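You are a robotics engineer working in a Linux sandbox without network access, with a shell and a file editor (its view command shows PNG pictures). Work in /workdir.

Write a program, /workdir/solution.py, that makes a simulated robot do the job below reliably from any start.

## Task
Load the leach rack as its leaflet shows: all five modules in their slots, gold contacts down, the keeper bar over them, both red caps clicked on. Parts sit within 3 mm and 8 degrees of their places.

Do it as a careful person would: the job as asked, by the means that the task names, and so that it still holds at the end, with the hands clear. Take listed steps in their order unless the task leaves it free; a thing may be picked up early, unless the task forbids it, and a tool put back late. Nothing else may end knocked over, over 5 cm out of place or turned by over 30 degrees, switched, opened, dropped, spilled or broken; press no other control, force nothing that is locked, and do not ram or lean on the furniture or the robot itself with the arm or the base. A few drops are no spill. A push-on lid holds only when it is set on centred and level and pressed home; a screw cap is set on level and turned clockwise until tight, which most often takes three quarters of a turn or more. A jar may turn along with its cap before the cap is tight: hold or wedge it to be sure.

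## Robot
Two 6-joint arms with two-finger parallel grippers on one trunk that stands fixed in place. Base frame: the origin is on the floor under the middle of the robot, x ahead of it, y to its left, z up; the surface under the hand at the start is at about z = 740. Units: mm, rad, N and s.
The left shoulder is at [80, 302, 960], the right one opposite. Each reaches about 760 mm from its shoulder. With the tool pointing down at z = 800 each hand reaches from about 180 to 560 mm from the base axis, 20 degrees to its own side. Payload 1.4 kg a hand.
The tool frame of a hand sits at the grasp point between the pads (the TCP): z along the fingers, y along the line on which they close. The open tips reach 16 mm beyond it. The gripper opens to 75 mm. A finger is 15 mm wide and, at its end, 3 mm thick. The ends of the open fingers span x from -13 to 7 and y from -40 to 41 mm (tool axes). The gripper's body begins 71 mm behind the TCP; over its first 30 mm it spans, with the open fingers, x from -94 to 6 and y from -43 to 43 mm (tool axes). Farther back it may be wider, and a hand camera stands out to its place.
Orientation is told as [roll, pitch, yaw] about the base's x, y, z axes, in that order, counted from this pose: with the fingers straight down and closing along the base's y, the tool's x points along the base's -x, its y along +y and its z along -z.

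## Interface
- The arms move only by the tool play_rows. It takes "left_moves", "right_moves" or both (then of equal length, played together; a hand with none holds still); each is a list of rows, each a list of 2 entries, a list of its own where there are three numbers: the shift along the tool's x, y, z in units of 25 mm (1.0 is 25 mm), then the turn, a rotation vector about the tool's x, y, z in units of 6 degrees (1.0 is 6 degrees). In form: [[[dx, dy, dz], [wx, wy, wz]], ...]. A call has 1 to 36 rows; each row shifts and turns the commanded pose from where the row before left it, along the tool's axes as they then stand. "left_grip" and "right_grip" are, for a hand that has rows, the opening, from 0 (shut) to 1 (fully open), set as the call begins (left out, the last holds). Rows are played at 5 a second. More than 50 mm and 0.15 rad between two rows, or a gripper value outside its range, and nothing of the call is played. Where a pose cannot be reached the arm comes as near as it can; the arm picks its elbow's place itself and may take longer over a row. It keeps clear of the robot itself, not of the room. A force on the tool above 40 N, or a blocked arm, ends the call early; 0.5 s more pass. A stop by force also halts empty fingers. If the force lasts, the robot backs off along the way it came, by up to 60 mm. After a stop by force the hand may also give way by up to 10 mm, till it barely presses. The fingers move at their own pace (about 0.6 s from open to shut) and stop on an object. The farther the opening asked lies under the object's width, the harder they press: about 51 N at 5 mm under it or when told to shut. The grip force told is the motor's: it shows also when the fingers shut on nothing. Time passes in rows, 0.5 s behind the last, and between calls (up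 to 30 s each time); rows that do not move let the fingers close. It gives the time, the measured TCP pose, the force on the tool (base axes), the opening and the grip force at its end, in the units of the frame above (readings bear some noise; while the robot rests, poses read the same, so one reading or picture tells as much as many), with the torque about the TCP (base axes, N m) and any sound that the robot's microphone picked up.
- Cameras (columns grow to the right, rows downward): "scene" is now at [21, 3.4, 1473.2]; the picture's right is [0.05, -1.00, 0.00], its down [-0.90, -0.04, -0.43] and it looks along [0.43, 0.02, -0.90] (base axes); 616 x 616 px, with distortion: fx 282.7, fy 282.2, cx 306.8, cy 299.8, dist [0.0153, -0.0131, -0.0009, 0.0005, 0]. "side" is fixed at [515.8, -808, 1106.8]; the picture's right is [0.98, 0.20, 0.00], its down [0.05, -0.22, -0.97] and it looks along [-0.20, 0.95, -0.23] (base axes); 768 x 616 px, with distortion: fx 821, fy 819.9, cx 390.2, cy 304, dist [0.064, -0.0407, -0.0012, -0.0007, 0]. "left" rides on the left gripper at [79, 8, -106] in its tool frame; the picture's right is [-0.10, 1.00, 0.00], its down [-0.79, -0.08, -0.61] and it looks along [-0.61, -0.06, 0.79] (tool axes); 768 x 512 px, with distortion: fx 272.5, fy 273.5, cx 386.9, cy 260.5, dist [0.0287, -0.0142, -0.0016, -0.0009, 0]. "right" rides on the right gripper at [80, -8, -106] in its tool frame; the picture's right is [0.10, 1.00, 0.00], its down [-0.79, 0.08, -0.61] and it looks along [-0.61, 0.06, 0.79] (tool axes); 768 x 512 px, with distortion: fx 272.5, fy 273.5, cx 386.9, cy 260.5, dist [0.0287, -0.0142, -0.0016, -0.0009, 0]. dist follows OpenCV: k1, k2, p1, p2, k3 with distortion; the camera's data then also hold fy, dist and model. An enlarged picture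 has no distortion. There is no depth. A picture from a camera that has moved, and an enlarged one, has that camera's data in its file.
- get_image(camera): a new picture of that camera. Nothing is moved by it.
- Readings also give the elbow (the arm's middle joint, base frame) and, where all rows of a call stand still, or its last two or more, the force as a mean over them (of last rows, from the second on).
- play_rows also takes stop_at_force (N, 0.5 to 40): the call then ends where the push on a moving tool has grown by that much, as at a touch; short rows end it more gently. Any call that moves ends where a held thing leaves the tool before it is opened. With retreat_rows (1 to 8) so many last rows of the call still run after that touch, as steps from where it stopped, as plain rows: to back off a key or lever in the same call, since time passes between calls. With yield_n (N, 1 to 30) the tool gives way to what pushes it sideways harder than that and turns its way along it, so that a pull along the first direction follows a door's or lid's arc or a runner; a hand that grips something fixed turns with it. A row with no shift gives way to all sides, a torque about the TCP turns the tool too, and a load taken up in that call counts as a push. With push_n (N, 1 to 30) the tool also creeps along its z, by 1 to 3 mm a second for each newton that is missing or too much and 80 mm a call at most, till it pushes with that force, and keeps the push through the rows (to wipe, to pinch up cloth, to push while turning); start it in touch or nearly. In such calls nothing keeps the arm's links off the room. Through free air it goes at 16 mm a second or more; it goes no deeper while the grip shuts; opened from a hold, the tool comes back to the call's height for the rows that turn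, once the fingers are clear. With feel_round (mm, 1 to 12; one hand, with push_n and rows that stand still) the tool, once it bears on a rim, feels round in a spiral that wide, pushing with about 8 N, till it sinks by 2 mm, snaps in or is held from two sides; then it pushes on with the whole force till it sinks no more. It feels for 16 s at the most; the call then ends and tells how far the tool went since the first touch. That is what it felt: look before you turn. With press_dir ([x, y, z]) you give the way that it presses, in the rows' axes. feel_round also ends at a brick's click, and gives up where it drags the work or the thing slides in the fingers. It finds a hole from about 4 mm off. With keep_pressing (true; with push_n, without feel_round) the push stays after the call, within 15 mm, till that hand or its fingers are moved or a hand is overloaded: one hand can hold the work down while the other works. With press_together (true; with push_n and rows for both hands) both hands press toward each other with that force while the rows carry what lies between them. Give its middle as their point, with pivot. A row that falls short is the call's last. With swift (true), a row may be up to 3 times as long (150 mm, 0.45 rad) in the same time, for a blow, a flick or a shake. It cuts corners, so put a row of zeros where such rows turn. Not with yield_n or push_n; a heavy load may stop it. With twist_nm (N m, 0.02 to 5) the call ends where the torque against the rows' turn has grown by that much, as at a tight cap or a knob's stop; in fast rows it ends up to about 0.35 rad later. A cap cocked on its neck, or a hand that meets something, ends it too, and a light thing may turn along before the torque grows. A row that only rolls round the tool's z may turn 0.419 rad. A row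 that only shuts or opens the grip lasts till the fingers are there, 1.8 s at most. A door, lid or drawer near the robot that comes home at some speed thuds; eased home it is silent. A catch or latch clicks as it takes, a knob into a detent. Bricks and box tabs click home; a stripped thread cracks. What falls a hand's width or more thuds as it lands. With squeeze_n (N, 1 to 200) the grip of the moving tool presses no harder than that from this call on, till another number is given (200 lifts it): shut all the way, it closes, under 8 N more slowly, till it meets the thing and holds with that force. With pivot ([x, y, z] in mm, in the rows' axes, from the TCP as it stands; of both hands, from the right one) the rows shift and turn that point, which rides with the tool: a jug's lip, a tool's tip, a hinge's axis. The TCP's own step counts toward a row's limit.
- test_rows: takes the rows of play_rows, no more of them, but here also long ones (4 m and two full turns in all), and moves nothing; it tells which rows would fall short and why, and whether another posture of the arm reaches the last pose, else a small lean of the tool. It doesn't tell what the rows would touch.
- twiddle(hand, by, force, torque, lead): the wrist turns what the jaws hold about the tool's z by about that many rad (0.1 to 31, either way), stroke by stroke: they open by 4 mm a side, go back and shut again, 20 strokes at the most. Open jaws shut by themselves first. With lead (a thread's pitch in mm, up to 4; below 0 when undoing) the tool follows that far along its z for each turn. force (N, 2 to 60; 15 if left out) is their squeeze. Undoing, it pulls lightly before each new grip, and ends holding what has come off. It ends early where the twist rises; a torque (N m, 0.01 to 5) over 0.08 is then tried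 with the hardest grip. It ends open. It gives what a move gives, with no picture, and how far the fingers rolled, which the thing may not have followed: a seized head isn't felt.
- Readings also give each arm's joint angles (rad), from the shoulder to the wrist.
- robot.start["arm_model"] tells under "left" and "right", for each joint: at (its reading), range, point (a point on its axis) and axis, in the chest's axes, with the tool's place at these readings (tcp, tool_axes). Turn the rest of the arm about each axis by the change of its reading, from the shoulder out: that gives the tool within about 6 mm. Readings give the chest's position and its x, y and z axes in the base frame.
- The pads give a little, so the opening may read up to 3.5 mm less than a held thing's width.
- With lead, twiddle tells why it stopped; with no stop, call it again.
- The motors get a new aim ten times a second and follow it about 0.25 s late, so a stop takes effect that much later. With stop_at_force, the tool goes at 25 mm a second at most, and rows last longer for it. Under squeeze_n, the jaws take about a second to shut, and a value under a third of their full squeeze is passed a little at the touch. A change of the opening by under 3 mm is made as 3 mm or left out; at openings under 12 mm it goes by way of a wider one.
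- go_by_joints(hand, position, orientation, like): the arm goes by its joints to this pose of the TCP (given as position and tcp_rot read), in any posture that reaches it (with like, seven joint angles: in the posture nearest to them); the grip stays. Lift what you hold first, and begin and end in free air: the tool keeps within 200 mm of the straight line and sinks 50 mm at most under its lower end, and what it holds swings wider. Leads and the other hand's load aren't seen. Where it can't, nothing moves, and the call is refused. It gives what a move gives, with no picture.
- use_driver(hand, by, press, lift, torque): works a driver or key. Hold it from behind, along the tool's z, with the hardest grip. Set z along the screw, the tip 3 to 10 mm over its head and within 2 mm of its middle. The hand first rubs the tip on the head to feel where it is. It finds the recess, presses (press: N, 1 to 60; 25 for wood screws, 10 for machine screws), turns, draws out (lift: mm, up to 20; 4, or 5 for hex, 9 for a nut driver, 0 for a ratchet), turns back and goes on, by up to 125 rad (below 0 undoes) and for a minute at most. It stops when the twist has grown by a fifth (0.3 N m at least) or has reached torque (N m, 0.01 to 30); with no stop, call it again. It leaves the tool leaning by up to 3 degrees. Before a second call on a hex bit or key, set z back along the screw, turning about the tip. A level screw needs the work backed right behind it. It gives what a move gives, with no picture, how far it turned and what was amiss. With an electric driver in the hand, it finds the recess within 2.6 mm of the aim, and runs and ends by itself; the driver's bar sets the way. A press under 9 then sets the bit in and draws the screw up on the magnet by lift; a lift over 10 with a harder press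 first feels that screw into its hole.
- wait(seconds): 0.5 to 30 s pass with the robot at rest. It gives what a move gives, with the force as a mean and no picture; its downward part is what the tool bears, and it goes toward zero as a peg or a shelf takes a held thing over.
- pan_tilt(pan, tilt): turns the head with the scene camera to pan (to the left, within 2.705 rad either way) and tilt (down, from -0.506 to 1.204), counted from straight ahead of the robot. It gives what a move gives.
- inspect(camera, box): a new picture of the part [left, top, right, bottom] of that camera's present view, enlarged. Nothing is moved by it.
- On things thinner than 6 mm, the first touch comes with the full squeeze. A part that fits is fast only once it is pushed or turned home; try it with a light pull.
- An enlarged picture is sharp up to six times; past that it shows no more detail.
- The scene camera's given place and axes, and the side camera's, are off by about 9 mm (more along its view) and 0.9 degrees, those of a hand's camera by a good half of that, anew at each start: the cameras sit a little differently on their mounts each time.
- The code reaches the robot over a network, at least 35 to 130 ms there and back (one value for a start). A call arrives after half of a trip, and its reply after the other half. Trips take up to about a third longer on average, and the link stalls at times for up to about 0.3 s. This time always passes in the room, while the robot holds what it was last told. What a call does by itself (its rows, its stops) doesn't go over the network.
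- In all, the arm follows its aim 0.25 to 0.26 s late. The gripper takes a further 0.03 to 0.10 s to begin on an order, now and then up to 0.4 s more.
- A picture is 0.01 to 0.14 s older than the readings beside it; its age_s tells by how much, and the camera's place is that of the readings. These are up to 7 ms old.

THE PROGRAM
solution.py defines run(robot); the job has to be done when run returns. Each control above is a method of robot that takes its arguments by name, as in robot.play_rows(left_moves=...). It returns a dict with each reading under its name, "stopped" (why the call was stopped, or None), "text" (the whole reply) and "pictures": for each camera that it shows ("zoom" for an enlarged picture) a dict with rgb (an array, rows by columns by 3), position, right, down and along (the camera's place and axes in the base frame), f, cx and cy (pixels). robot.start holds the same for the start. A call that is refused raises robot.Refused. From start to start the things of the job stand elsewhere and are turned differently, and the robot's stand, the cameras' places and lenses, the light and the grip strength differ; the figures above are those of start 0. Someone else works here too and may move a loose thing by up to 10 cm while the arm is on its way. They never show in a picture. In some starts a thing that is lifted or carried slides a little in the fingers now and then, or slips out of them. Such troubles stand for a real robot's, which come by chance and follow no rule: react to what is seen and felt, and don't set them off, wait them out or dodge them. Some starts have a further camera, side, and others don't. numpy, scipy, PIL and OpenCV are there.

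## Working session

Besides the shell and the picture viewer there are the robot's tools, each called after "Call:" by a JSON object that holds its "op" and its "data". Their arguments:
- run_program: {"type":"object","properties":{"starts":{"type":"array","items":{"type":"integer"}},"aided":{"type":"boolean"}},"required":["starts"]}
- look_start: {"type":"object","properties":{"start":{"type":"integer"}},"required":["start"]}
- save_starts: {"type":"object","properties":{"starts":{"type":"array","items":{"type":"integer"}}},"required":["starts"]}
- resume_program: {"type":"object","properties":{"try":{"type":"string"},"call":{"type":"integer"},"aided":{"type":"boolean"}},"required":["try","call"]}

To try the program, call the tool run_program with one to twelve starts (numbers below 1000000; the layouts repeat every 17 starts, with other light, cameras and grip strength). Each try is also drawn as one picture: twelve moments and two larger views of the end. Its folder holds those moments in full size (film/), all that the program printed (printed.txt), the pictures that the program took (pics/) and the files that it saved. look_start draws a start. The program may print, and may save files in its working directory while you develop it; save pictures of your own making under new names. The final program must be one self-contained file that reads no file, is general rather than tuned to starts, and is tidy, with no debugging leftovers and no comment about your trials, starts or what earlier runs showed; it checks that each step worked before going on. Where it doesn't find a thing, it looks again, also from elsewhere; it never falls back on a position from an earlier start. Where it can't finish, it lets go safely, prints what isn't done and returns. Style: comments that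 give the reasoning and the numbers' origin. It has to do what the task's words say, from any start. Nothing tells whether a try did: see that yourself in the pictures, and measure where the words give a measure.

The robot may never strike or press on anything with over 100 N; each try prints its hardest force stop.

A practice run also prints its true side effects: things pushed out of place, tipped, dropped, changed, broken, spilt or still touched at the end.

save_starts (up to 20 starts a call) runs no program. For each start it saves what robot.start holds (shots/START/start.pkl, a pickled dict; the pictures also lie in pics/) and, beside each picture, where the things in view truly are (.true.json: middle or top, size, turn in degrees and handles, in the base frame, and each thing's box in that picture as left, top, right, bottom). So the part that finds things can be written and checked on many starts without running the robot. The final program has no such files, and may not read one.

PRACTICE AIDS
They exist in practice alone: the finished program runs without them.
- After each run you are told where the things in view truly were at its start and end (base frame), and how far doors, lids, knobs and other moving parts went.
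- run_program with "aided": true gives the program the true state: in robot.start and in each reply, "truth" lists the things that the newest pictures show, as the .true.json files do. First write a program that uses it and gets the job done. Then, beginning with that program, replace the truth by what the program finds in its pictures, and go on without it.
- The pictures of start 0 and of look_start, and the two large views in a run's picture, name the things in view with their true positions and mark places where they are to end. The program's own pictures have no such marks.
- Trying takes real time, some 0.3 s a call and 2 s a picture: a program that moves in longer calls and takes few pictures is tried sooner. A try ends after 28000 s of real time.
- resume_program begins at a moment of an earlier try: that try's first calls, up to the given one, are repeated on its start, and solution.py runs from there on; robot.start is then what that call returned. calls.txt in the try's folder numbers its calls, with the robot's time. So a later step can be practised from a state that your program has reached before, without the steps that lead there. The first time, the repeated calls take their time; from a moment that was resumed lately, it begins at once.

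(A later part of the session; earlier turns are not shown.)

Call:
{"op": "run_program", "data": {"starts": [1003,1004,1005,1006,1007,1008,1009,1010,1011,1012,1013,1014]}}

```text
start 1003: the program ran to its end; ended at 344 s after 202 calls; force stops 0; side effects: none; picture: runs/043_start1003/film.png
truly, at the start (base frame, mm): scrap module middle [390.0, 205.0, 764.0], turned 0.0 degrees; laptop scrap module middle [430.0, -60.0, 763.0], turned 0.0 degrees; scrap module middle [390.0, 250.0, 764.0], turned 0.0 degrees; laptop scrap module middle [430.0, -105.0, 763.0], turned 0.0 degrees; scrap module middle [390.0, 295.0, 764.0], turned 0.0 degrees; keeper bar middle [275.0, -80.0, 762.0], turned -7.0 degrees; post cap middle [358.0, -68.0, 756.0], turned 126.0 degrees; post cap middle [308.0, 134.0, 757.0], turned 171.0 degrees; folded scrub top middle [409.0, -374.0, 769.0], turned -89.0 degrees; folded scrub top middle [426.0, -369.0, 749.0], turned -91.0 degrees; blue scrub top middle [420.0, 535.0, 758.0], its own corners (two of the hem, then the upper outer ends) [[337.0, 731.0, 742.0], [204.0, 380.0, 741.0], [512.0, 314.0, 741.0], [481.0, 813.0, 747.0]], the middle of its top edge [535.0, 536.0, 752.0], 38% lying open; rack kit board middle [390.0, 70.0, 749.0], turned -90.0 degrees; leach rack middle [420.0, 70.0, 776.0], turned -90.0 degrees
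truly, at the end (base frame, mm): scrap module middle [464.0, 71.0, 772.0], turned -90.0 degrees; laptop scrap module middle [442.0, 70.0, 772.0], turned -90.0 degrees; scrap module middle [420.0, 70.0, 772.0], turned -90.0 degrees; laptop scrap module middle [398.0, 70.0, 772.0], turned 90.0 degrees; scrap module middle [376.0, 69.0, 772.0], turned -90.0 degrees; keeper bar middle [420.0, 70.0, 802.0], turned 90.0 degrees; post cap middle [488.0, 70.0, 804.0], turned 161.0 degrees; post cap middle [352.0, 70.0, 804.0], turned -113.0 degrees; folded scrub top middle [409.0, -374.0, 769.0], turned -89.0 degrees; blue scrub top middle [420.0, 535.0, 758.0], its own corners (two of the hem, then the upper outer ends) [[337.0, 731.0, 742.0], [204.0, 380.0, 741.0], [512.0, 314.0, 740.0], [481.0, 813.0, 747.0]], the middle of its top edge [535.0, 536.0, 752.0], 38% lying open; folded scrub top middle [426.0, -369.0, 749.0], turned -91.0 degrees; rack kit board middle [390.0, 70.0, 750.0], turned -90.0 degrees; leach rack middle [420.0, 70.0, 777.0], turned -90.0 degrees; green scrub top middle [667.0, 555.0, 757.0], its own corners (two of the hem, then the upper outer ends) [[889.0, 362.0, 742.0], [825.0, 739.0, 742.0], [561.0, 828.0, 747.0], [575.0, 351.0, 744.0]], the middle of its top edge [552.0, 565.0, 742.0], 37% lying open
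The rack is loaded: five modules, the keeper bar and both caps.

start 1004: the program ran to its end; ended at 533 s after 263 calls; force stops 0; side effects: none; picture: runs/043_start1004/film.png
truly, at the start (base frame, mm): scrap module middle [490.0, 55.0, 764.0], turned 0.0 degrees; laptop scrap module middle [530.0, -210.0, 763.0], turned 0.0 degrees; scrap module middle [490.0, 100.0, 764.0], turned 0.0 degrees; laptop scrap module middle [530.0, -255.0, 763.0], turned 0.0 degrees; scrap module middle [490.0, 145.0, 764.0], turned 0.0 degrees; keeper bar middle [343.0, -215.0, 760.0], turned 23.0 degrees; post cap middle [643.0, -287.0, 748.0], turned -87.0 degrees; post cap middle [445.0, -289.0, 756.0], turned -164.0 degrees; folded scrub top middle [509.0, -524.0, 769.0], turned -89.0 degrees; folded scrub top middle [526.0, -519.0, 749.0], turned -91.0 degrees; rack kit board middle [490.0, -80.0, 749.0], turned -90.0 degrees; leach rack middle [520.0, -80.0, 776.0], turned -90.0 degrees; blue scrub top middle [520.0, 385.0, 758.0], its own corners (two of the hem, then the upper outer ends) [[437.0, 581.0, 742.0], [304.0, 230.0, 741.0], [613.0, 164.0, 741.0], [581.0, 663.0, 747.0]], the middle of its top edge [635.0, 385.0, 752.0], 38% lying open
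truly, at the end (base frame, mm): scrap module middle [564.0, -81.0, 771.0], turned 90.0 degrees; laptop scrap module middle [498.0, -80.0, 771.0], turned 90.0 degrees; scrap module middle [520.0, -80.0, 771.0], turned 90.0 degrees; laptop scrap module middle [542.0, -81.0, 771.0], turned 90.0 degrees; scrap module middle [476.0, -81.0, 771.0], turned -90.0 degrees; keeper bar middle [521.0, -81.0, 801.0], turned -90.0 degrees; post cap middle [452.0, -80.0, 804.0], turned -95.0 degrees; post cap middle [588.0, -80.0, 804.0], turned 122.0 degrees; folded scrub top middle [509.0, -524.0, 769.0], turned -89.0 degrees; folded scrub top middle [526.0, -519.0, 749.0], turned -91.0 degrees; blue scrub top middle [520.0, 385.0, 758.0], its own corners (two of the hem, then the upper outer ends) [[437.0, 581.0, 742.0], [304.0, 230.0, 741.0], [612.0, 164.0, 740.0], [581.0, 663.0, 747.0]], the middle of its top edge [635.0, 385.0, 752.0], 38% lying open
The rack is loaded: five modules, the keeper bar and both caps.

start 1005: the program ran to its end; ended at 389 s after 218 calls; force stops 0; side effects: none; picture: runs/043_start1005/film.png
truly, at the start (base frame, mm): scrap module middle [440.0, 105.0, 764.0], turned 0.0 degrees; laptop scrap module middle [480.0, -160.0, 763.0], turned 0.0 degrees; scrap module middle [440.0, 150.0, 764.0], turned 0.0 degrees; laptop scrap module middle [480.0, -205.0, 763.0], turned 0.0 degrees; scrap module middle [440.0, 195.0, 764.0], turned 0.0 degrees; keeper bar middle [470.0, -262.0, 762.0], turned -90.0 degrees; post cap middle [355.0, 33.0, 757.0], turned 178.0 degrees; post cap middle [321.0, -119.0, 756.0], turned 122.0 degrees; folded scrub top middle [459.0, -474.0, 769.0], turned -89.0 degrees; folded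 scrub top middle [476.0, -469.0, 749.0], turned -91.0 degrees; blue scrub top middle [470.0, 435.0, 758.0], its own corners (two of the hem, then the upper outer ends) [[387.0, 631.0, 742.0], [254.0, 280.0, 741.0], [563.0, 214.0, 741.0], [531.0, 713.0, 747.0]], the middle of its top edge [585.0, 436.0, 752.0], 38% lying open; rack kit board middle [440.0, -30.0, 749.0], turned -90.0 degrees; leach rack middle [470.0, -30.0, 776.0], turned -90.0 degrees
truly, at the end (base frame, mm): scrap module middle [514.0, -30.0, 772.0], turned 90.0 degrees; laptop scrap module middle [492.0, -30.0, 772.0], turned 90.0 degrees; scrap module middle [470.0, -30.0, 772.0], turned -90.0 degrees; laptop scrap module middle [448.0, -30.0, 772.0], turned 90.0 degrees; scrap module middle [426.0, -30.0, 772.0], turned -90.0 degrees; keeper bar middle [470.0, -30.0, 802.0], turned -90.0 degrees; post cap middle [538.0, -30.0, 804.0], turned -154.0 degrees; post cap middle [402.0, -30.0, 804.0], turned 38.0 degrees; folded scrub top middle [459.0, -474.0, 769.0], turned -89.0 degrees; folded scrub top middle [476.0, -469.0, 749.0], turned -91.0 degrees; blue scrub top middle [470.0, 435.0, 758.0], its own corners (two of the hem, then the upper outer ends) [[387.0, 631.0, 742.0], [254.0, 280.0, 741.0], [562.0, 214.0, 740.0], [531.0, 713.0, 747.0]], the middle of its top edge [585.0, 436.0, 752.0], 38% lying open
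The rack is loaded: five modules, the keeper bar and both caps.

start 1006: the program ran to its end; ended at 454 s after 273 calls; force stops 0; side effects: none; picture: runs/043_start1006/film.png
truly, at the start (base frame, mm): scrap module middle [540.0, 155.0, 764.0], turned 0.0 degrees; laptop scrap module middle [580.0, -110.0, 763.0], turned 0.0 degrees; scrap module middle [540.0, 200.0, 764.0], turned 0.0 degrees; laptop scrap module middle [580.0, -155.0, 763.0], turned 0.0 degrees; scrap module middle [540.0, 245.0, 764.0], turned 0.0 degrees; keeper bar middle [462.0, -157.0, 762.0], turned -50.0 degrees; post cap middle [424.0, -73.0, 756.0], turned 140.0 degrees; post cap middle [669.0, -88.0, 756.0], turned -89.0 degrees; folded scrub top middle [559.0, -424.0, 769.0], turned -89.0 degrees; folded scrub top middle [576.0, -419.0, 749.0], turned -91.0 degrees; rack kit board middle [540.0, 20.0, 749.0], turned -90.0 degrees; leach rack middle [570.0, 20.0, 776.0], turned -90.0 degrees
truly, at the end (base frame, mm): scrap module middle [579.0, 20.0, 772.0], turned -91.0 degrees; laptop scrap module middle [513.0, 21.0, 772.0], turned 89.0 degrees; scrap module middle [491.0, 22.0, 772.0], turned -91.0 degrees; laptop scrap module middle [557.0, 20.0, 772.0], turned 89.0 degrees; scrap module middle [535.0, 22.0, 772.0], turned -91.0 degrees; keeper bar middle [535.0, 21.0, 802.0], turned -91.0 degrees; post cap middle [603.0, 20.0, 804.0], turned 170.0 degrees; post cap middle [467.0, 23.0, 804.0], turned -115.0 degrees; folded scrub top middle [559.0, -424.0, 769.0], turned -89.0 degrees; blue scrub top middle [570.0, 485.0, 758.0], its own corners (two of the hem, then the upper outer ends) [[487.0, 681.0, 742.0], [354.0, 330.0, 741.0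], [662.0, 264.0, 740.0], [631.0, 763.0, 747.0]], the middle of its top edge [685.0, 486.0, 752.0], 38% lying open; folded scrub top middle [576.0, -419.0, 749.0], turned -91.0 degrees
The rack is loaded: five modules, the keeper bar and both caps.

start 1007: the program ran to its end; ended at 401 s after 224 calls; force stops 0; side effects: none; picture: runs/043_start1007/film.png
truly, at the start (base frame, mm): scrap module middle [440.0, 155.0, 764.0], turned 0.0 degrees; laptop scrap module middle [480.0, -110.0, 763.0], turned 0.0 degrees; scrap module middle [440.0, 200.0, 764.0], turned 0.0 degrees; laptop scrap module middle [480.0, -155.0, 763.0], turned 0.0 degrees; scrap module middle [440.0, 245.0, 764.0], turned 0.0 degrees; keeper bar middle [440.0, -208.0, 762.0], turned 86.0 degrees; post cap middle [402.0, -157.0, 756.0], turned 174.0 degrees; post cap middle [308.0, -21.0, 756.0], turned 44.0 degrees; rack kit board middle [440.0, 20.0, 749.0], turned -90.0 degrees; leach rack middle [470.0, 20.0, 776.0], turned -90.0 degrees; blue scrub top middle [470.0, 485.0, 758.0], its own corners (two of the hem, then the upper outer ends) [[387.0, 681.0, 742.0], [254.0, 330.0, 741.0], [562.0, 264.0, 741.0], [531.0, 763.0, 747.0]], the middle of its top edge [585.0, 486.0, 752.0], 38% lying open
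truly, at the end (base frame, mm): scrap module middle [514.0, 20.0, 772.0], turned -90.0 degrees; laptop scrap module middle [492.0, 19.0, 772.0], turned 90.0 degrees; scrap module middle [470.0, 19.0, 772.0], turned -90.0 degrees; laptop scrap module middle [448.0, 20.0, 772.0], turned 90.0 degrees; scrap module middle [426.0, 21.0, 772.0], turned -90.0 degrees; keeper bar middle [470.0, 20.0, 802.0], turned 90.0 degrees; post cap middle [402.0, 20.0, 804.0], turned -135.0 degrees; post cap middle [538.0, 20.0, 804.0], turned 150.0 degrees; folded scrub top middle [459.0, -424.0, 769.0], turned -89.0 degrees; folded scrub top middle [476.0, -419.0, 749.0], turned -91.0 degrees; blue scrub top middle [470.0, 485.0, 758.0], its own corners (two of the hem, then the upper outer ends) [[387.0, 681.0, 742.0], [254.0, 330.0, 741.0], [562.0, 264.0, 740.0], [531.0, 763.0, 747.0]], the middle of its top edge [585.0, 486.0, 752.0], 38% lying open
Trying again: the cap is not where it was.
The rack is loaded: five modules, the keeper bar and both caps.

start 1008: the program ran to its end; ended at 419 s after 233 calls; force stops 0; side effects: none; picture: runs/043_start1008/film.png
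truly, at the start (base frame, mm): scrap module middle [490.0, 55.0, 764.0], turned 0.0 degrees; laptop scrap module middle [530.0, -210.0, 763.0], turned 0.0 degrees; scrap module middle [490.0, 100.0, 764.0], turned 0.0 degrees; laptop scrap module middle [530.0, -255.0, 763.0], turned 0.0 degrees; scrap module middle [490.0, 145.0, 764.0], turned 0.0 degrees; keeper bar middle [520.0, -312.0, 762.0], turned -90.0 degrees; post cap middle [361.0, -302.0, 756.0], turned -145.0 degrees; post cap middle [414.0, -37.0, 757.0], turned 154.0 degrees; rack kit board middle [490.0, -80.0, 749.0], turned -90.0 degrees; leach rack middle [520.0, -80.0, 776.0], turned -90.0 degrees; blue scrub top middle [520.0, 385.0, 758.0], its own corners (two of the hem, then the upper outer ends) [[437.0, 581.0, 742.0], [304.0, 230.0, 741.0], [613.0, 164.0, 741.0], [581.0, 663.0, 747.0]], the middle of its top edge [635.0, 386.0, 752.0], 38% lying open
truly, at the end (base frame, mm): scrap module middle [564.0, -80.0, 772.0], turned 90.0 degrees; laptop scrap module middle [499.0, -81.0, 772.0], turned 90.0 degrees; scrap module middle [521.0, -80.0, 772.0], turned 90.0 degrees; laptop scrap module middle [542.0, -81.0, 772.0], turned 90.0 degrees; scrap module middle [476.0, -81.0, 772.0], turned -90.0 degrees; keeper bar middle [521.0, -80.0, 802.0], turned -90.0 degrees; post cap middle [452.0, -80.0, 804.0], turned 172.0 degrees; post cap middle [588.0, -80.0, 804.0], turned -174.0 degrees; folded scrub top middle [509.0, -524.0, 769.0], turned -89.0 degrees; blue scrub top middle [520.0, 385.0, 758.0], its own corners (two of the hem, then the upper outer ends) [[437.0, 581.0, 742.0], [304.0, 230.0, 741.0], [612.0, 164.0, 740.0], [581.0, 663.0, 747.0]], the middle of its top edge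 [635.0, 386.0, 752.0], 38% lying open; folded scrub top middle [526.0, -519.0, 749.0], turned -91.0 degrees
The rack is loaded: five modules, the keeper bar and both caps.

start 1009: the program ran to its end; ended at 383 s after 238 calls; force stops 0; side effects: none; picture: runs/043_start1009/film.png
truly, at the start (base frame, mm): scrap module middle [390.0, 55.0, 764.0], turned 0.0 degrees; laptop scrap module middle [430.0, -210.0, 763.0], turned 0.0 degrees; scrap module middle [390.0, 100.0, 764.0], turned 0.0 degrees; laptop scrap module middle [430.0, -255.0, 763.0], turned 0.0 degrees; scrap module middle [390.0, 145.0, 764.0], turned 0.0 degrees; keeper bar middle [420.0, -312.0, 762.0], turned -90.0 degrees; post cap middle [307.0, -83.0, 756.0], turned -99.0 degrees; post cap middle [492.0, 23.0, 757.0], turned 172.0 degrees; rack kit board middle [390.0, -80.0, 749.0], turned -90.0 degrees; leach rack middle [420.0, -80.0, 776.0], turned -90.0 degrees; blue scrub top middle [420.0, 385.0, 758.0], its own corners (two of the hem, then the upper outer ends) [[337.0, 581.0, 742.0], [204.0, 230.0, 741.0], [513.0, 164.0, 741.0], [481.0, 663.0, 747.0]], the middle of its top edge [535.0, 386.0, 752.0], 38% lying open; leach rack leaflet middle [691.0, -42.0, 873.0], turned -91.0 degrees; folded scrub top middle [409.0, -524.0, 769.0], turned -89.0 degrees; green scrub top middle [667.0, 405.0, 757.0], its own corners (two of the hem, then the upper outer ends) [[889.0, 212.0, 742.0], [825.0, 589.0, 742.0], [561.0, 678.0, 747.0], [575.0, 201.0, 744.0]], the middle of its top edge [552.0, 415.0, 742.0], 37% lying open
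truly, at the end (base frame, mm): scrap module middle [464.0, -81.0, 771.0], turned 90.0 degrees; laptop scrap module middle [442.0, -80.0, 771.0], turned 90.0 degrees; scrap module middle [420.0, -79.0, 771.0], turned 90.0 degrees; laptop scrap module middle [398.0, -81.0, 771.0], turned 90.0 degrees; scrap module middle [376.0, -80.0, 771.0], turned -90.0 degrees; keeper bar middle [421.0, -80.0, 801.0], turned -90.0 degrees; post cap middle [488.0, -80.0, 804.0], turned -112.0 degrees; post cap middle [352.0, -80.0, 804.0], turned 167.0 degrees; folded scrub top middle [409.0, -524.0, 769.0], turned -89.0 degrees; folded scrub top middle [426.0, -519.0, 749.0], turned -91.0 degrees; blue scrub top middle [420.0, 385.0, 758.0], its own corners (two of the hem, then the upper outer ends) [[337.0, 581.0, 742.0], [204.0, 230.0, 741.0], [512.0, 164.0, 740.0], [481.0, 663.0, 747.0]], the middle of its top edge [535.0, 386.0, 752.0], 38% lying open; rack kit board middle [390.0, -80.0, 749.0], turned -90.0 degrees; leach rack middle [420.0, -80.0, 776.0], turned -90.0 degrees
The rack is loaded: five modules, the keeper bar and both caps.

start 1010: the program ran to its end; ended at 357 s after 211 calls; force stops 0; side effects: none; picture: runs/043_start1010/film.png
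truly, at the start (base frame, mm): scrap module middle [390.0, 55.0, 764.0], turned 0.0 degrees; laptop scrap module middle [430.0, -210.0, 763.0], turned 0.0 degrees; scrap module middle [390.0, 100.0, 764.0], turned 0.0 degrees; laptop scrap module middle [430.0, -255.0, 763.0], turned 0.0 degrees; scrap module middle [390.0, 145.0, 764.0], turned 0.0 degrees; keeper bar middle [420.0, -312.0, 762.0], turned -90.0 degrees; post cap middle [512.0, 20.0, 757.0], turned 178.0 degrees; post cap middle [305.0, 2.0, 757.0], turned 110.0 degrees; rack kit board middle [390.0, -80.0, 749.0], turned -90.0 degrees; leach rack middle [420.0, -80.0, 776.0], turned -90.0 degrees; blue scrub top middle [420.0, 385.0, 758.0], its own corners (two of the hem, then the upper outer ends) [[337.0, 581.0, 742.0], [204.0, 230.0, 741.0], [513.0, 164.0, 741.0], [481.0, 663.0, 747.0]], the middle of its top edge [535.0, 385.0, 752.0], 38% lying open; leach rack leaflet middle [641.0, -70.0, 873.0], turned -89.0 degrees; green scrub top middle [667.0, 404.0, 757.0], its own corners (two of the hem, then the upper outer ends) [[889.0, 212.0, 742.0], [825.0, 588.0, 742.0], [562.0, 677.0, 747.0], [575.0, 200.0, 744.0]], the middle of its top edge [552.0, 414.0, 742.0], 37% lying open
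truly, at the end (base frame, mm): scrap module middle [464.0, -81.0, 772.0], turned 90.0 degrees; laptop scrap module middle [443.0, -81.0, 772.0], turned 90.0 degrees; scrap module middle [420.0, -81.0, 772.0], turned -90.0 degrees; laptop scrap module middle [398.0, -81.0, 772.0], turned 90.0 degrees; scrap module middle [376.0, -81.0, 772.0], turned -90.0 degrees; keeper bar middle [420.0, -80.0, 802.0], turned -90.0 degrees; post cap middle [352.0, -80.0, 804.0], turned 173.0 degrees; post cap middle [488.0, -80.0, 804.0], turned 109.0 degrees; folded scrub top middle [409.0, -524.0, 769.0], turned -89.0 degrees; blue scrub top middle [420.0, 385.0, 758.0], its own corners (two of the hem, then the upper outer ends) [[337.0, 581.0, 742.0], [204.0, 230.0, 741.0], [512.0, 163.0, 740.0], [481.0, 663.0, 747.0]], the middle of its top edge [535.0, 385.0, 752.0], 38% lying open; folded scrub top middle [426.0, -519.0, 749.0], turned -91.0 degrees; green scrub top middle [667.0, 404.0, 757.0], its own corners (two of the hem, then the upper outer ends) [[889.0, 212.0, 742.0], [825.0, 588.0, 742.0], [562.0, 677.0, 747.0], [575.0, 200.0, 744.0]], the middle of its top edge [552.0, 414.0, 742.0], 37% lying open; rack kit board middle [390.0, -80.0, 750.0], turned -90.0 degrees; leach rack middle [420.0, -80.0, 777.0], turned -90.0 degrees
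The rack is loaded: five modules, the keeper bar and both caps.

start 1011: the program ran to its end; ended at 365 s after 203 calls; force stops 0; side effects: none; picture: runs/043_start1011/film.png
truly, at the start (base frame, mm): scrap module middle [440.0, 205.0, 764.0], turned 0.0 degrees; laptop scrap module middle [480.0, -60.0, 763.0], turned 0.0 degrees; scrap module middle [440.0, 250.0, 764.0], turned 0.0 degrees; laptop scrap module middle [480.0, -105.0, 763.0], turned 0.0 degrees; scrap module middle [440.0, 295.0, 764.0], turned 0.0 degrees; keeper bar middle [303.0, 108.0, 762.0], turned -139.0 degrees; post cap middle [539.0, 208.0, 757.0], turned 136.0 degrees; post cap middle [565.0, -58.0, 756.0], turned 44.0 degrees; folded scrub top middle [459.0, -374.0, 769.0], turned -89.0 degrees; folded scrub top middle [476.0, -369.0, 749.0], turned -91.0 degrees; rack kit board middle [440.0, 70.0, 749.0], turned -90.0 degrees; blue scrub top middle [470.0, 535.0, 758.0], its own corners (two of the hem, then the upper outer ends) [[387.0, 731.0, 742.0], [254.0, 380.0, 741.0], [562.0, 314.0, 741.0], [531.0, 813.0, 747.0]], the middle of its top edge [585.0, 536.0, 752.0], 38% lying open; leach rack middle [470.0, 70.0, 776.0], turned -90.0 degrees
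truly, at the end (base frame, mm): scrap module middle [515.0, 70.0, 772.0], turned -90.0 degrees; laptop scrap module middle [493.0, 69.0, 772.0], turned -90.0 degrees; scrap module middle [471.0, 70.0, 772.0], turned -90.0 degrees; laptop scrap module middle [448.0, 69.0, 772.0], turned 90.0 degrees; scrap module middle [426.0, 71.0, 772.0], turned -90.0 degrees; keeper bar middle [471.0, 70.0, 802.0], turned -90.0 degrees; post cap middle [538.0, 70.0, 804.0], turned 115.0 degrees; post cap middle [402.0, 70.0, 804.0], turned 108.0 degrees; folded scrub top middle [459.0, -374.0, 769.0], turned -89.0 degrees; blue scrub top middle [470.0, 535.0, 758.0], its own corners (two of the hem, then the upper outer ends) [[387.0, 731.0, 742.0], [254.0, 380.0, 741.0], [561.0, 314.0, 740.0], [531.0, 813.0, 747.0]], the middle of its top edge [585.0, 536.0, 752.0], 38% lying open; folded scrub top middle [476.0, -369.0, 749.0], turned -91.0 degrees; rack kit board middle [440.0, 70.0, 750.0], turned -90.0 degrees
The rack is loaded: five modules, the keeper bar and both caps.

start 1012: the program ran to its end; ended at 419 s after 237 calls; force stops 0; side effects: none; picture: runs/043_start1012/film.png
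truly, at the start (base frame, mm): scrap module middle [440.0, 155.0, 764.0], turned 0.0 degrees; laptop scrap module middle [480.0, -110.0, 763.0], turned 0.0 degrees; scrap module middle [440.0, 200.0, 764.0], turned 0.0 degrees; laptop scrap module middle [480.0, -155.0, 763.0], turned 0.0 degrees; scrap module middle [440.0, 245.0, 764.0], turned 0.0 degrees; keeper bar middle [470.0, -212.0, 762.0], turned -90.0 degrees; post cap middle [346.0, 58.0, 757.0], turned 60.0 degrees; post cap middle [359.0, 8.0, 756.0], turned -62.0 degrees; folded scrub top middle [459.0, -424.0, 769.0], turned -89.0 degrees; folded scrub top middle [476.0, -419.0, 749.0], turned -91.0 degrees; rack kit board middle [440.0, 20.0, 749.0], turned -90.0 degrees; blue scrub top middle [470.0, 485.0, 758.0], its own corners (two of the hem, then the upper outer ends) [[387.0, 681.0, 742.0], [254.0, 330.0, 741.0], [563.0, 264.0, 741.0], [531.0, 763.0, 747.0]], the middle of its top edge [585.0, 486.0, 752.0], 38% lying open; leach rack middle [470.0, 20.0, 776.0], turned -90.0 degrees
truly, at the end (base frame, mm): scrap module middle [514.0, 19.0, 772.0], turned -90.0 degrees; laptop scrap module middle [492.0, 20.0, 772.0], turned 90.0 degrees; scrap module middle [470.0, 20.0, 772.0], turned -90.0 degrees; laptop scrap module middle [448.0, 19.0, 772.0], turned 90.0 degrees; scrap module middle [426.0, 20.0, 772.0], turned -90.0 degrees; keeper bar middle [470.0, 20.0, 802.0], turned -90.0 degrees; post cap middle [402.0, 20.0, 804.0], turned 125.0 degrees; post cap middle [538.0, 20.0, 804.0], turned -85.0 degrees; folded scrub top middle [459.0, -424.0, 769.0], turned -89.0 degrees; blue scrub top middle [470.0, 485.0, 758.0], its own corners (two of the hem, then the upper outer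 ends) [[387.0, 681.0, 742.0], [254.0, 330.0, 741.0], [562.0, 264.0, 740.0], [531.0, 763.0, 747.0]], the middle of its top edge [585.0, 486.0, 752.0], 38% lying open; folded scrub top middle [476.0, -419.0, 749.0], turned -91.0 degrees
Trying again: the cap is not where it was.
The rack is loaded: five modules, the keeper bar and both caps.

start 1013: the program ran to its end; ended at 414 s after 245 calls; force stops 0; side effects: none; picture: runs/043_start1013/film.png
truly, at the start (base frame, mm): scrap module middle [440.0, 105.0, 764.0], turned 0.0 degrees; laptop scrap module middle [480.0, -160.0, 763.0], turned 0.0 degrees; scrap module middle [440.0, 150.0, 764.0], turned 0.0 degrees; laptop scrap module middle [480.0, -205.0, 763.0], turned 0.0 degrees; scrap module middle [440.0, 195.0, 764.0], turned 0.0 degrees; keeper bar middle [492.0, -263.0, 762.0], turned 99.0 degrees; post cap middle [354.0, -85.0, 756.0], turned -126.0 degrees; post cap middle [362.0, -148.0, 756.0], turned -117.0 degrees; folded scrub top middle [459.0, -474.0, 769.0], turned -89.0 degrees; folded scrub top middle [476.0, -469.0, 749.0], turned -91.0 degrees; blue scrub top middle [470.0, 435.0, 758.0], its own corners (two of the hem, then the upper outer ends) [[387.0, 631.0, 742.0], [254.0, 280.0, 741.0], [563.0, 214.0, 741.0], [531.0, 713.0, 747.0]], the middle of its top edge [585.0, 435.0, 752.0], 38% lying open; rack kit board middle [440.0, -30.0, 749.0], turned -90.0 degrees; leach rack middle [470.0, -30.0, 776.0], turned -90.0 degrees
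truly, at the end (base frame, mm): scrap module middle [515.0, -31.0, 771.0], turned -90.0 degrees; laptop scrap module middle [492.0, -30.0, 771.0], turned 90.0 degrees; scrap module middle [471.0, -30.0, 771.0], turned -90.0 degrees; laptop scrap module middle [449.0, -31.0, 771.0], turned 90.0 degrees; scrap module middle [427.0, -30.0, 771.0], turned -90.0 degrees; keeper bar middle [471.0, -30.0, 801.0], turned 90.0 degrees; post cap middle [538.0, -30.0, 804.0], turned -104.0 degrees; post cap middle [402.0, -30.0, 804.0], turned -171.0 degrees; folded scrub top middle [459.0, -474.0, 769.0], turned -89.0 degrees; blue scrub top middle [470.0, 435.0, 758.0], its own corners (two of the hem, then the upper outer ends) [[387.0, 631.0, 742.0], [254.0, 280.0, 741.0], [561.0, 213.0, 740.0], [531.0, 713.0, 747.0]], the middle of its top edge [585.0, 435.0, 752.0], 38% lying open; folded scrub top middle [476.0, -469.0, 749.0], turned -91.0 degrees
Trying again: the cap is not where it was.
The rack is loaded: five modules, the keeper bar and both caps.

start 1014: the program ran to its end; ended at 419 s after 231 calls; force stops 0; side effects: none; picture: runs/043_start1014/film.png
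truly, at the start (base frame, mm): scrap module middle [490.0, 105.0, 764.0], turned 0.0 degrees; laptop scrap module middle [530.0, -160.0, 763.0], turned 0.0 degrees; scrap module middle [490.0, 150.0, 764.0], turned 0.0 degrees; laptop scrap module middle [530.0, -205.0, 763.0], turned 0.0 degrees; scrap module middle [490.0, 195.0, 764.0], turned 0.0 degrees; keeper bar middle [356.0, -128.0, 762.0], turned 15.0 degrees; post cap middle [457.0, -200.0, 756.0], turned 125.0 degrees; post cap middle [340.0, -261.0, 748.0], turned -123.0 degrees; folded scrub top middle [509.0, -474.0, 769.0], turned -89.0 degrees; folded scrub top middle [526.0, -469.0, 749.0], turned -91.0 degrees; rack kit board middle [490.0, -30.0, 749.0], turned -90.0 degrees; leach rack middle [520.0, -30.0, 776.0], turned -90.0 degrees; blue scrub top middle [520.0, 435.0, 758.0], its own corners (two of the hem, then the upper outer ends) [[437.0, 631.0, 742.0], [304.0, 280.0, 741.0], [612.0, 214.0, 741.0], [581.0, 713.0, 747.0]], the middle of its top edge [635.0, 436.0, 752.0], 38% lying open
truly, at the end (base frame, mm): scrap module middle [531.0, -33.0, 771.0], turned -90.0 degrees; laptop scrap module middle [465.0, -33.0, 771.0], turned 90.0 degrees; scrap module middle [487.0, -32.0, 771.0], turned -90.0 degrees; laptop scrap module middle [509.0, -33.0, 771.0], turned 90.0 degrees; scrap module middle [443.0, -32.0, 771.0], turned -90.0 degrees; keeper bar middle [488.0, -32.0, 801.0], turned -90.0 degrees; post cap middle [555.0, -32.0, 804.0], turned 45.0 degrees; post cap middle [419.0, -33.0, 804.0], turned -73.0 degrees; folded scrub top middle [509.0, -474.0, 769.0], turned -89.0 degrees; blue scrub top middle [520.0, 435.0, 758.0], its own corners (two of the hem, then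 the upper outer ends) [[437.0, 631.0, 742.0], [304.0, 280.0, 741.0], [612.0, 214.0, 740.0], [581.0, 713.0, 747.0]], the middle of its top edge [635.0, 436.0, 752.0], 38% lying open; folded scrub top middle [526.0, -469.0, 749.0], turned -91.0 degrees
Trying again: the cap is not where it was.
The rack is loaded: five modules, the keeper bar and both caps.
```

```bash
cd /workdir && ls runs/043_start1003 && tail -3 runs/043_start1003/calls.txt | cut -c1-200; grep -c snap runs/043_*/calls.txt | head -3; cat ck.py | head -20
```

```text
calls.txt
film
film.png
pics
printed.txt
solution.py
200 340.5 s play_rows
201 344.1 s play_rows
202 344.1 s inspect
runs/043_start1003/calls.txt:0
runs/043_start1004/calls.txt:0
runs/043_start1005/calls.txt:0
# summary of a run: python ck.py 26
import glob,sys,re,numpy as np
for d in sorted(sum((glob.glob('runs/%03d_*'%int(a)) for a in sys.argv[1:]),[])):
    L=open(d+'/said.txt').read().splitlines();o=[];cur=None
    for l in L:
        m=re.match(r'(long|short|keeper|cap|rack)[a-z ]* (left|right) (\S+) .*lean (-?\d+)',l)
        if m: cur=[m[1][0].upper()+m[2][0]+m[4],0,0,0,''];o.append(cur)
        elif l.startswith('survey'): o.append(['sv'+l.split()[1],None])
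        elif l.startswith('TROUBLE'): o.append(['!!'+l[7:50],None])
        elif cur:
            cur[1]+=l.startswith('   take');cur[2]+=l.startswith('  hover');cur[3]+=l.startswith('  down')
            if 'slid' in l: cur[4]+='s'
            if l.startswith('  press'): cur[4]+='p'
            if 'otherwise' in l: cur[4]+='o'
    print(d[5:],' '.join(c[0] if c[1] is None else '%s:%d/%d/%d%s'%(*c[:4],c[4][:6]) for c in o))
```

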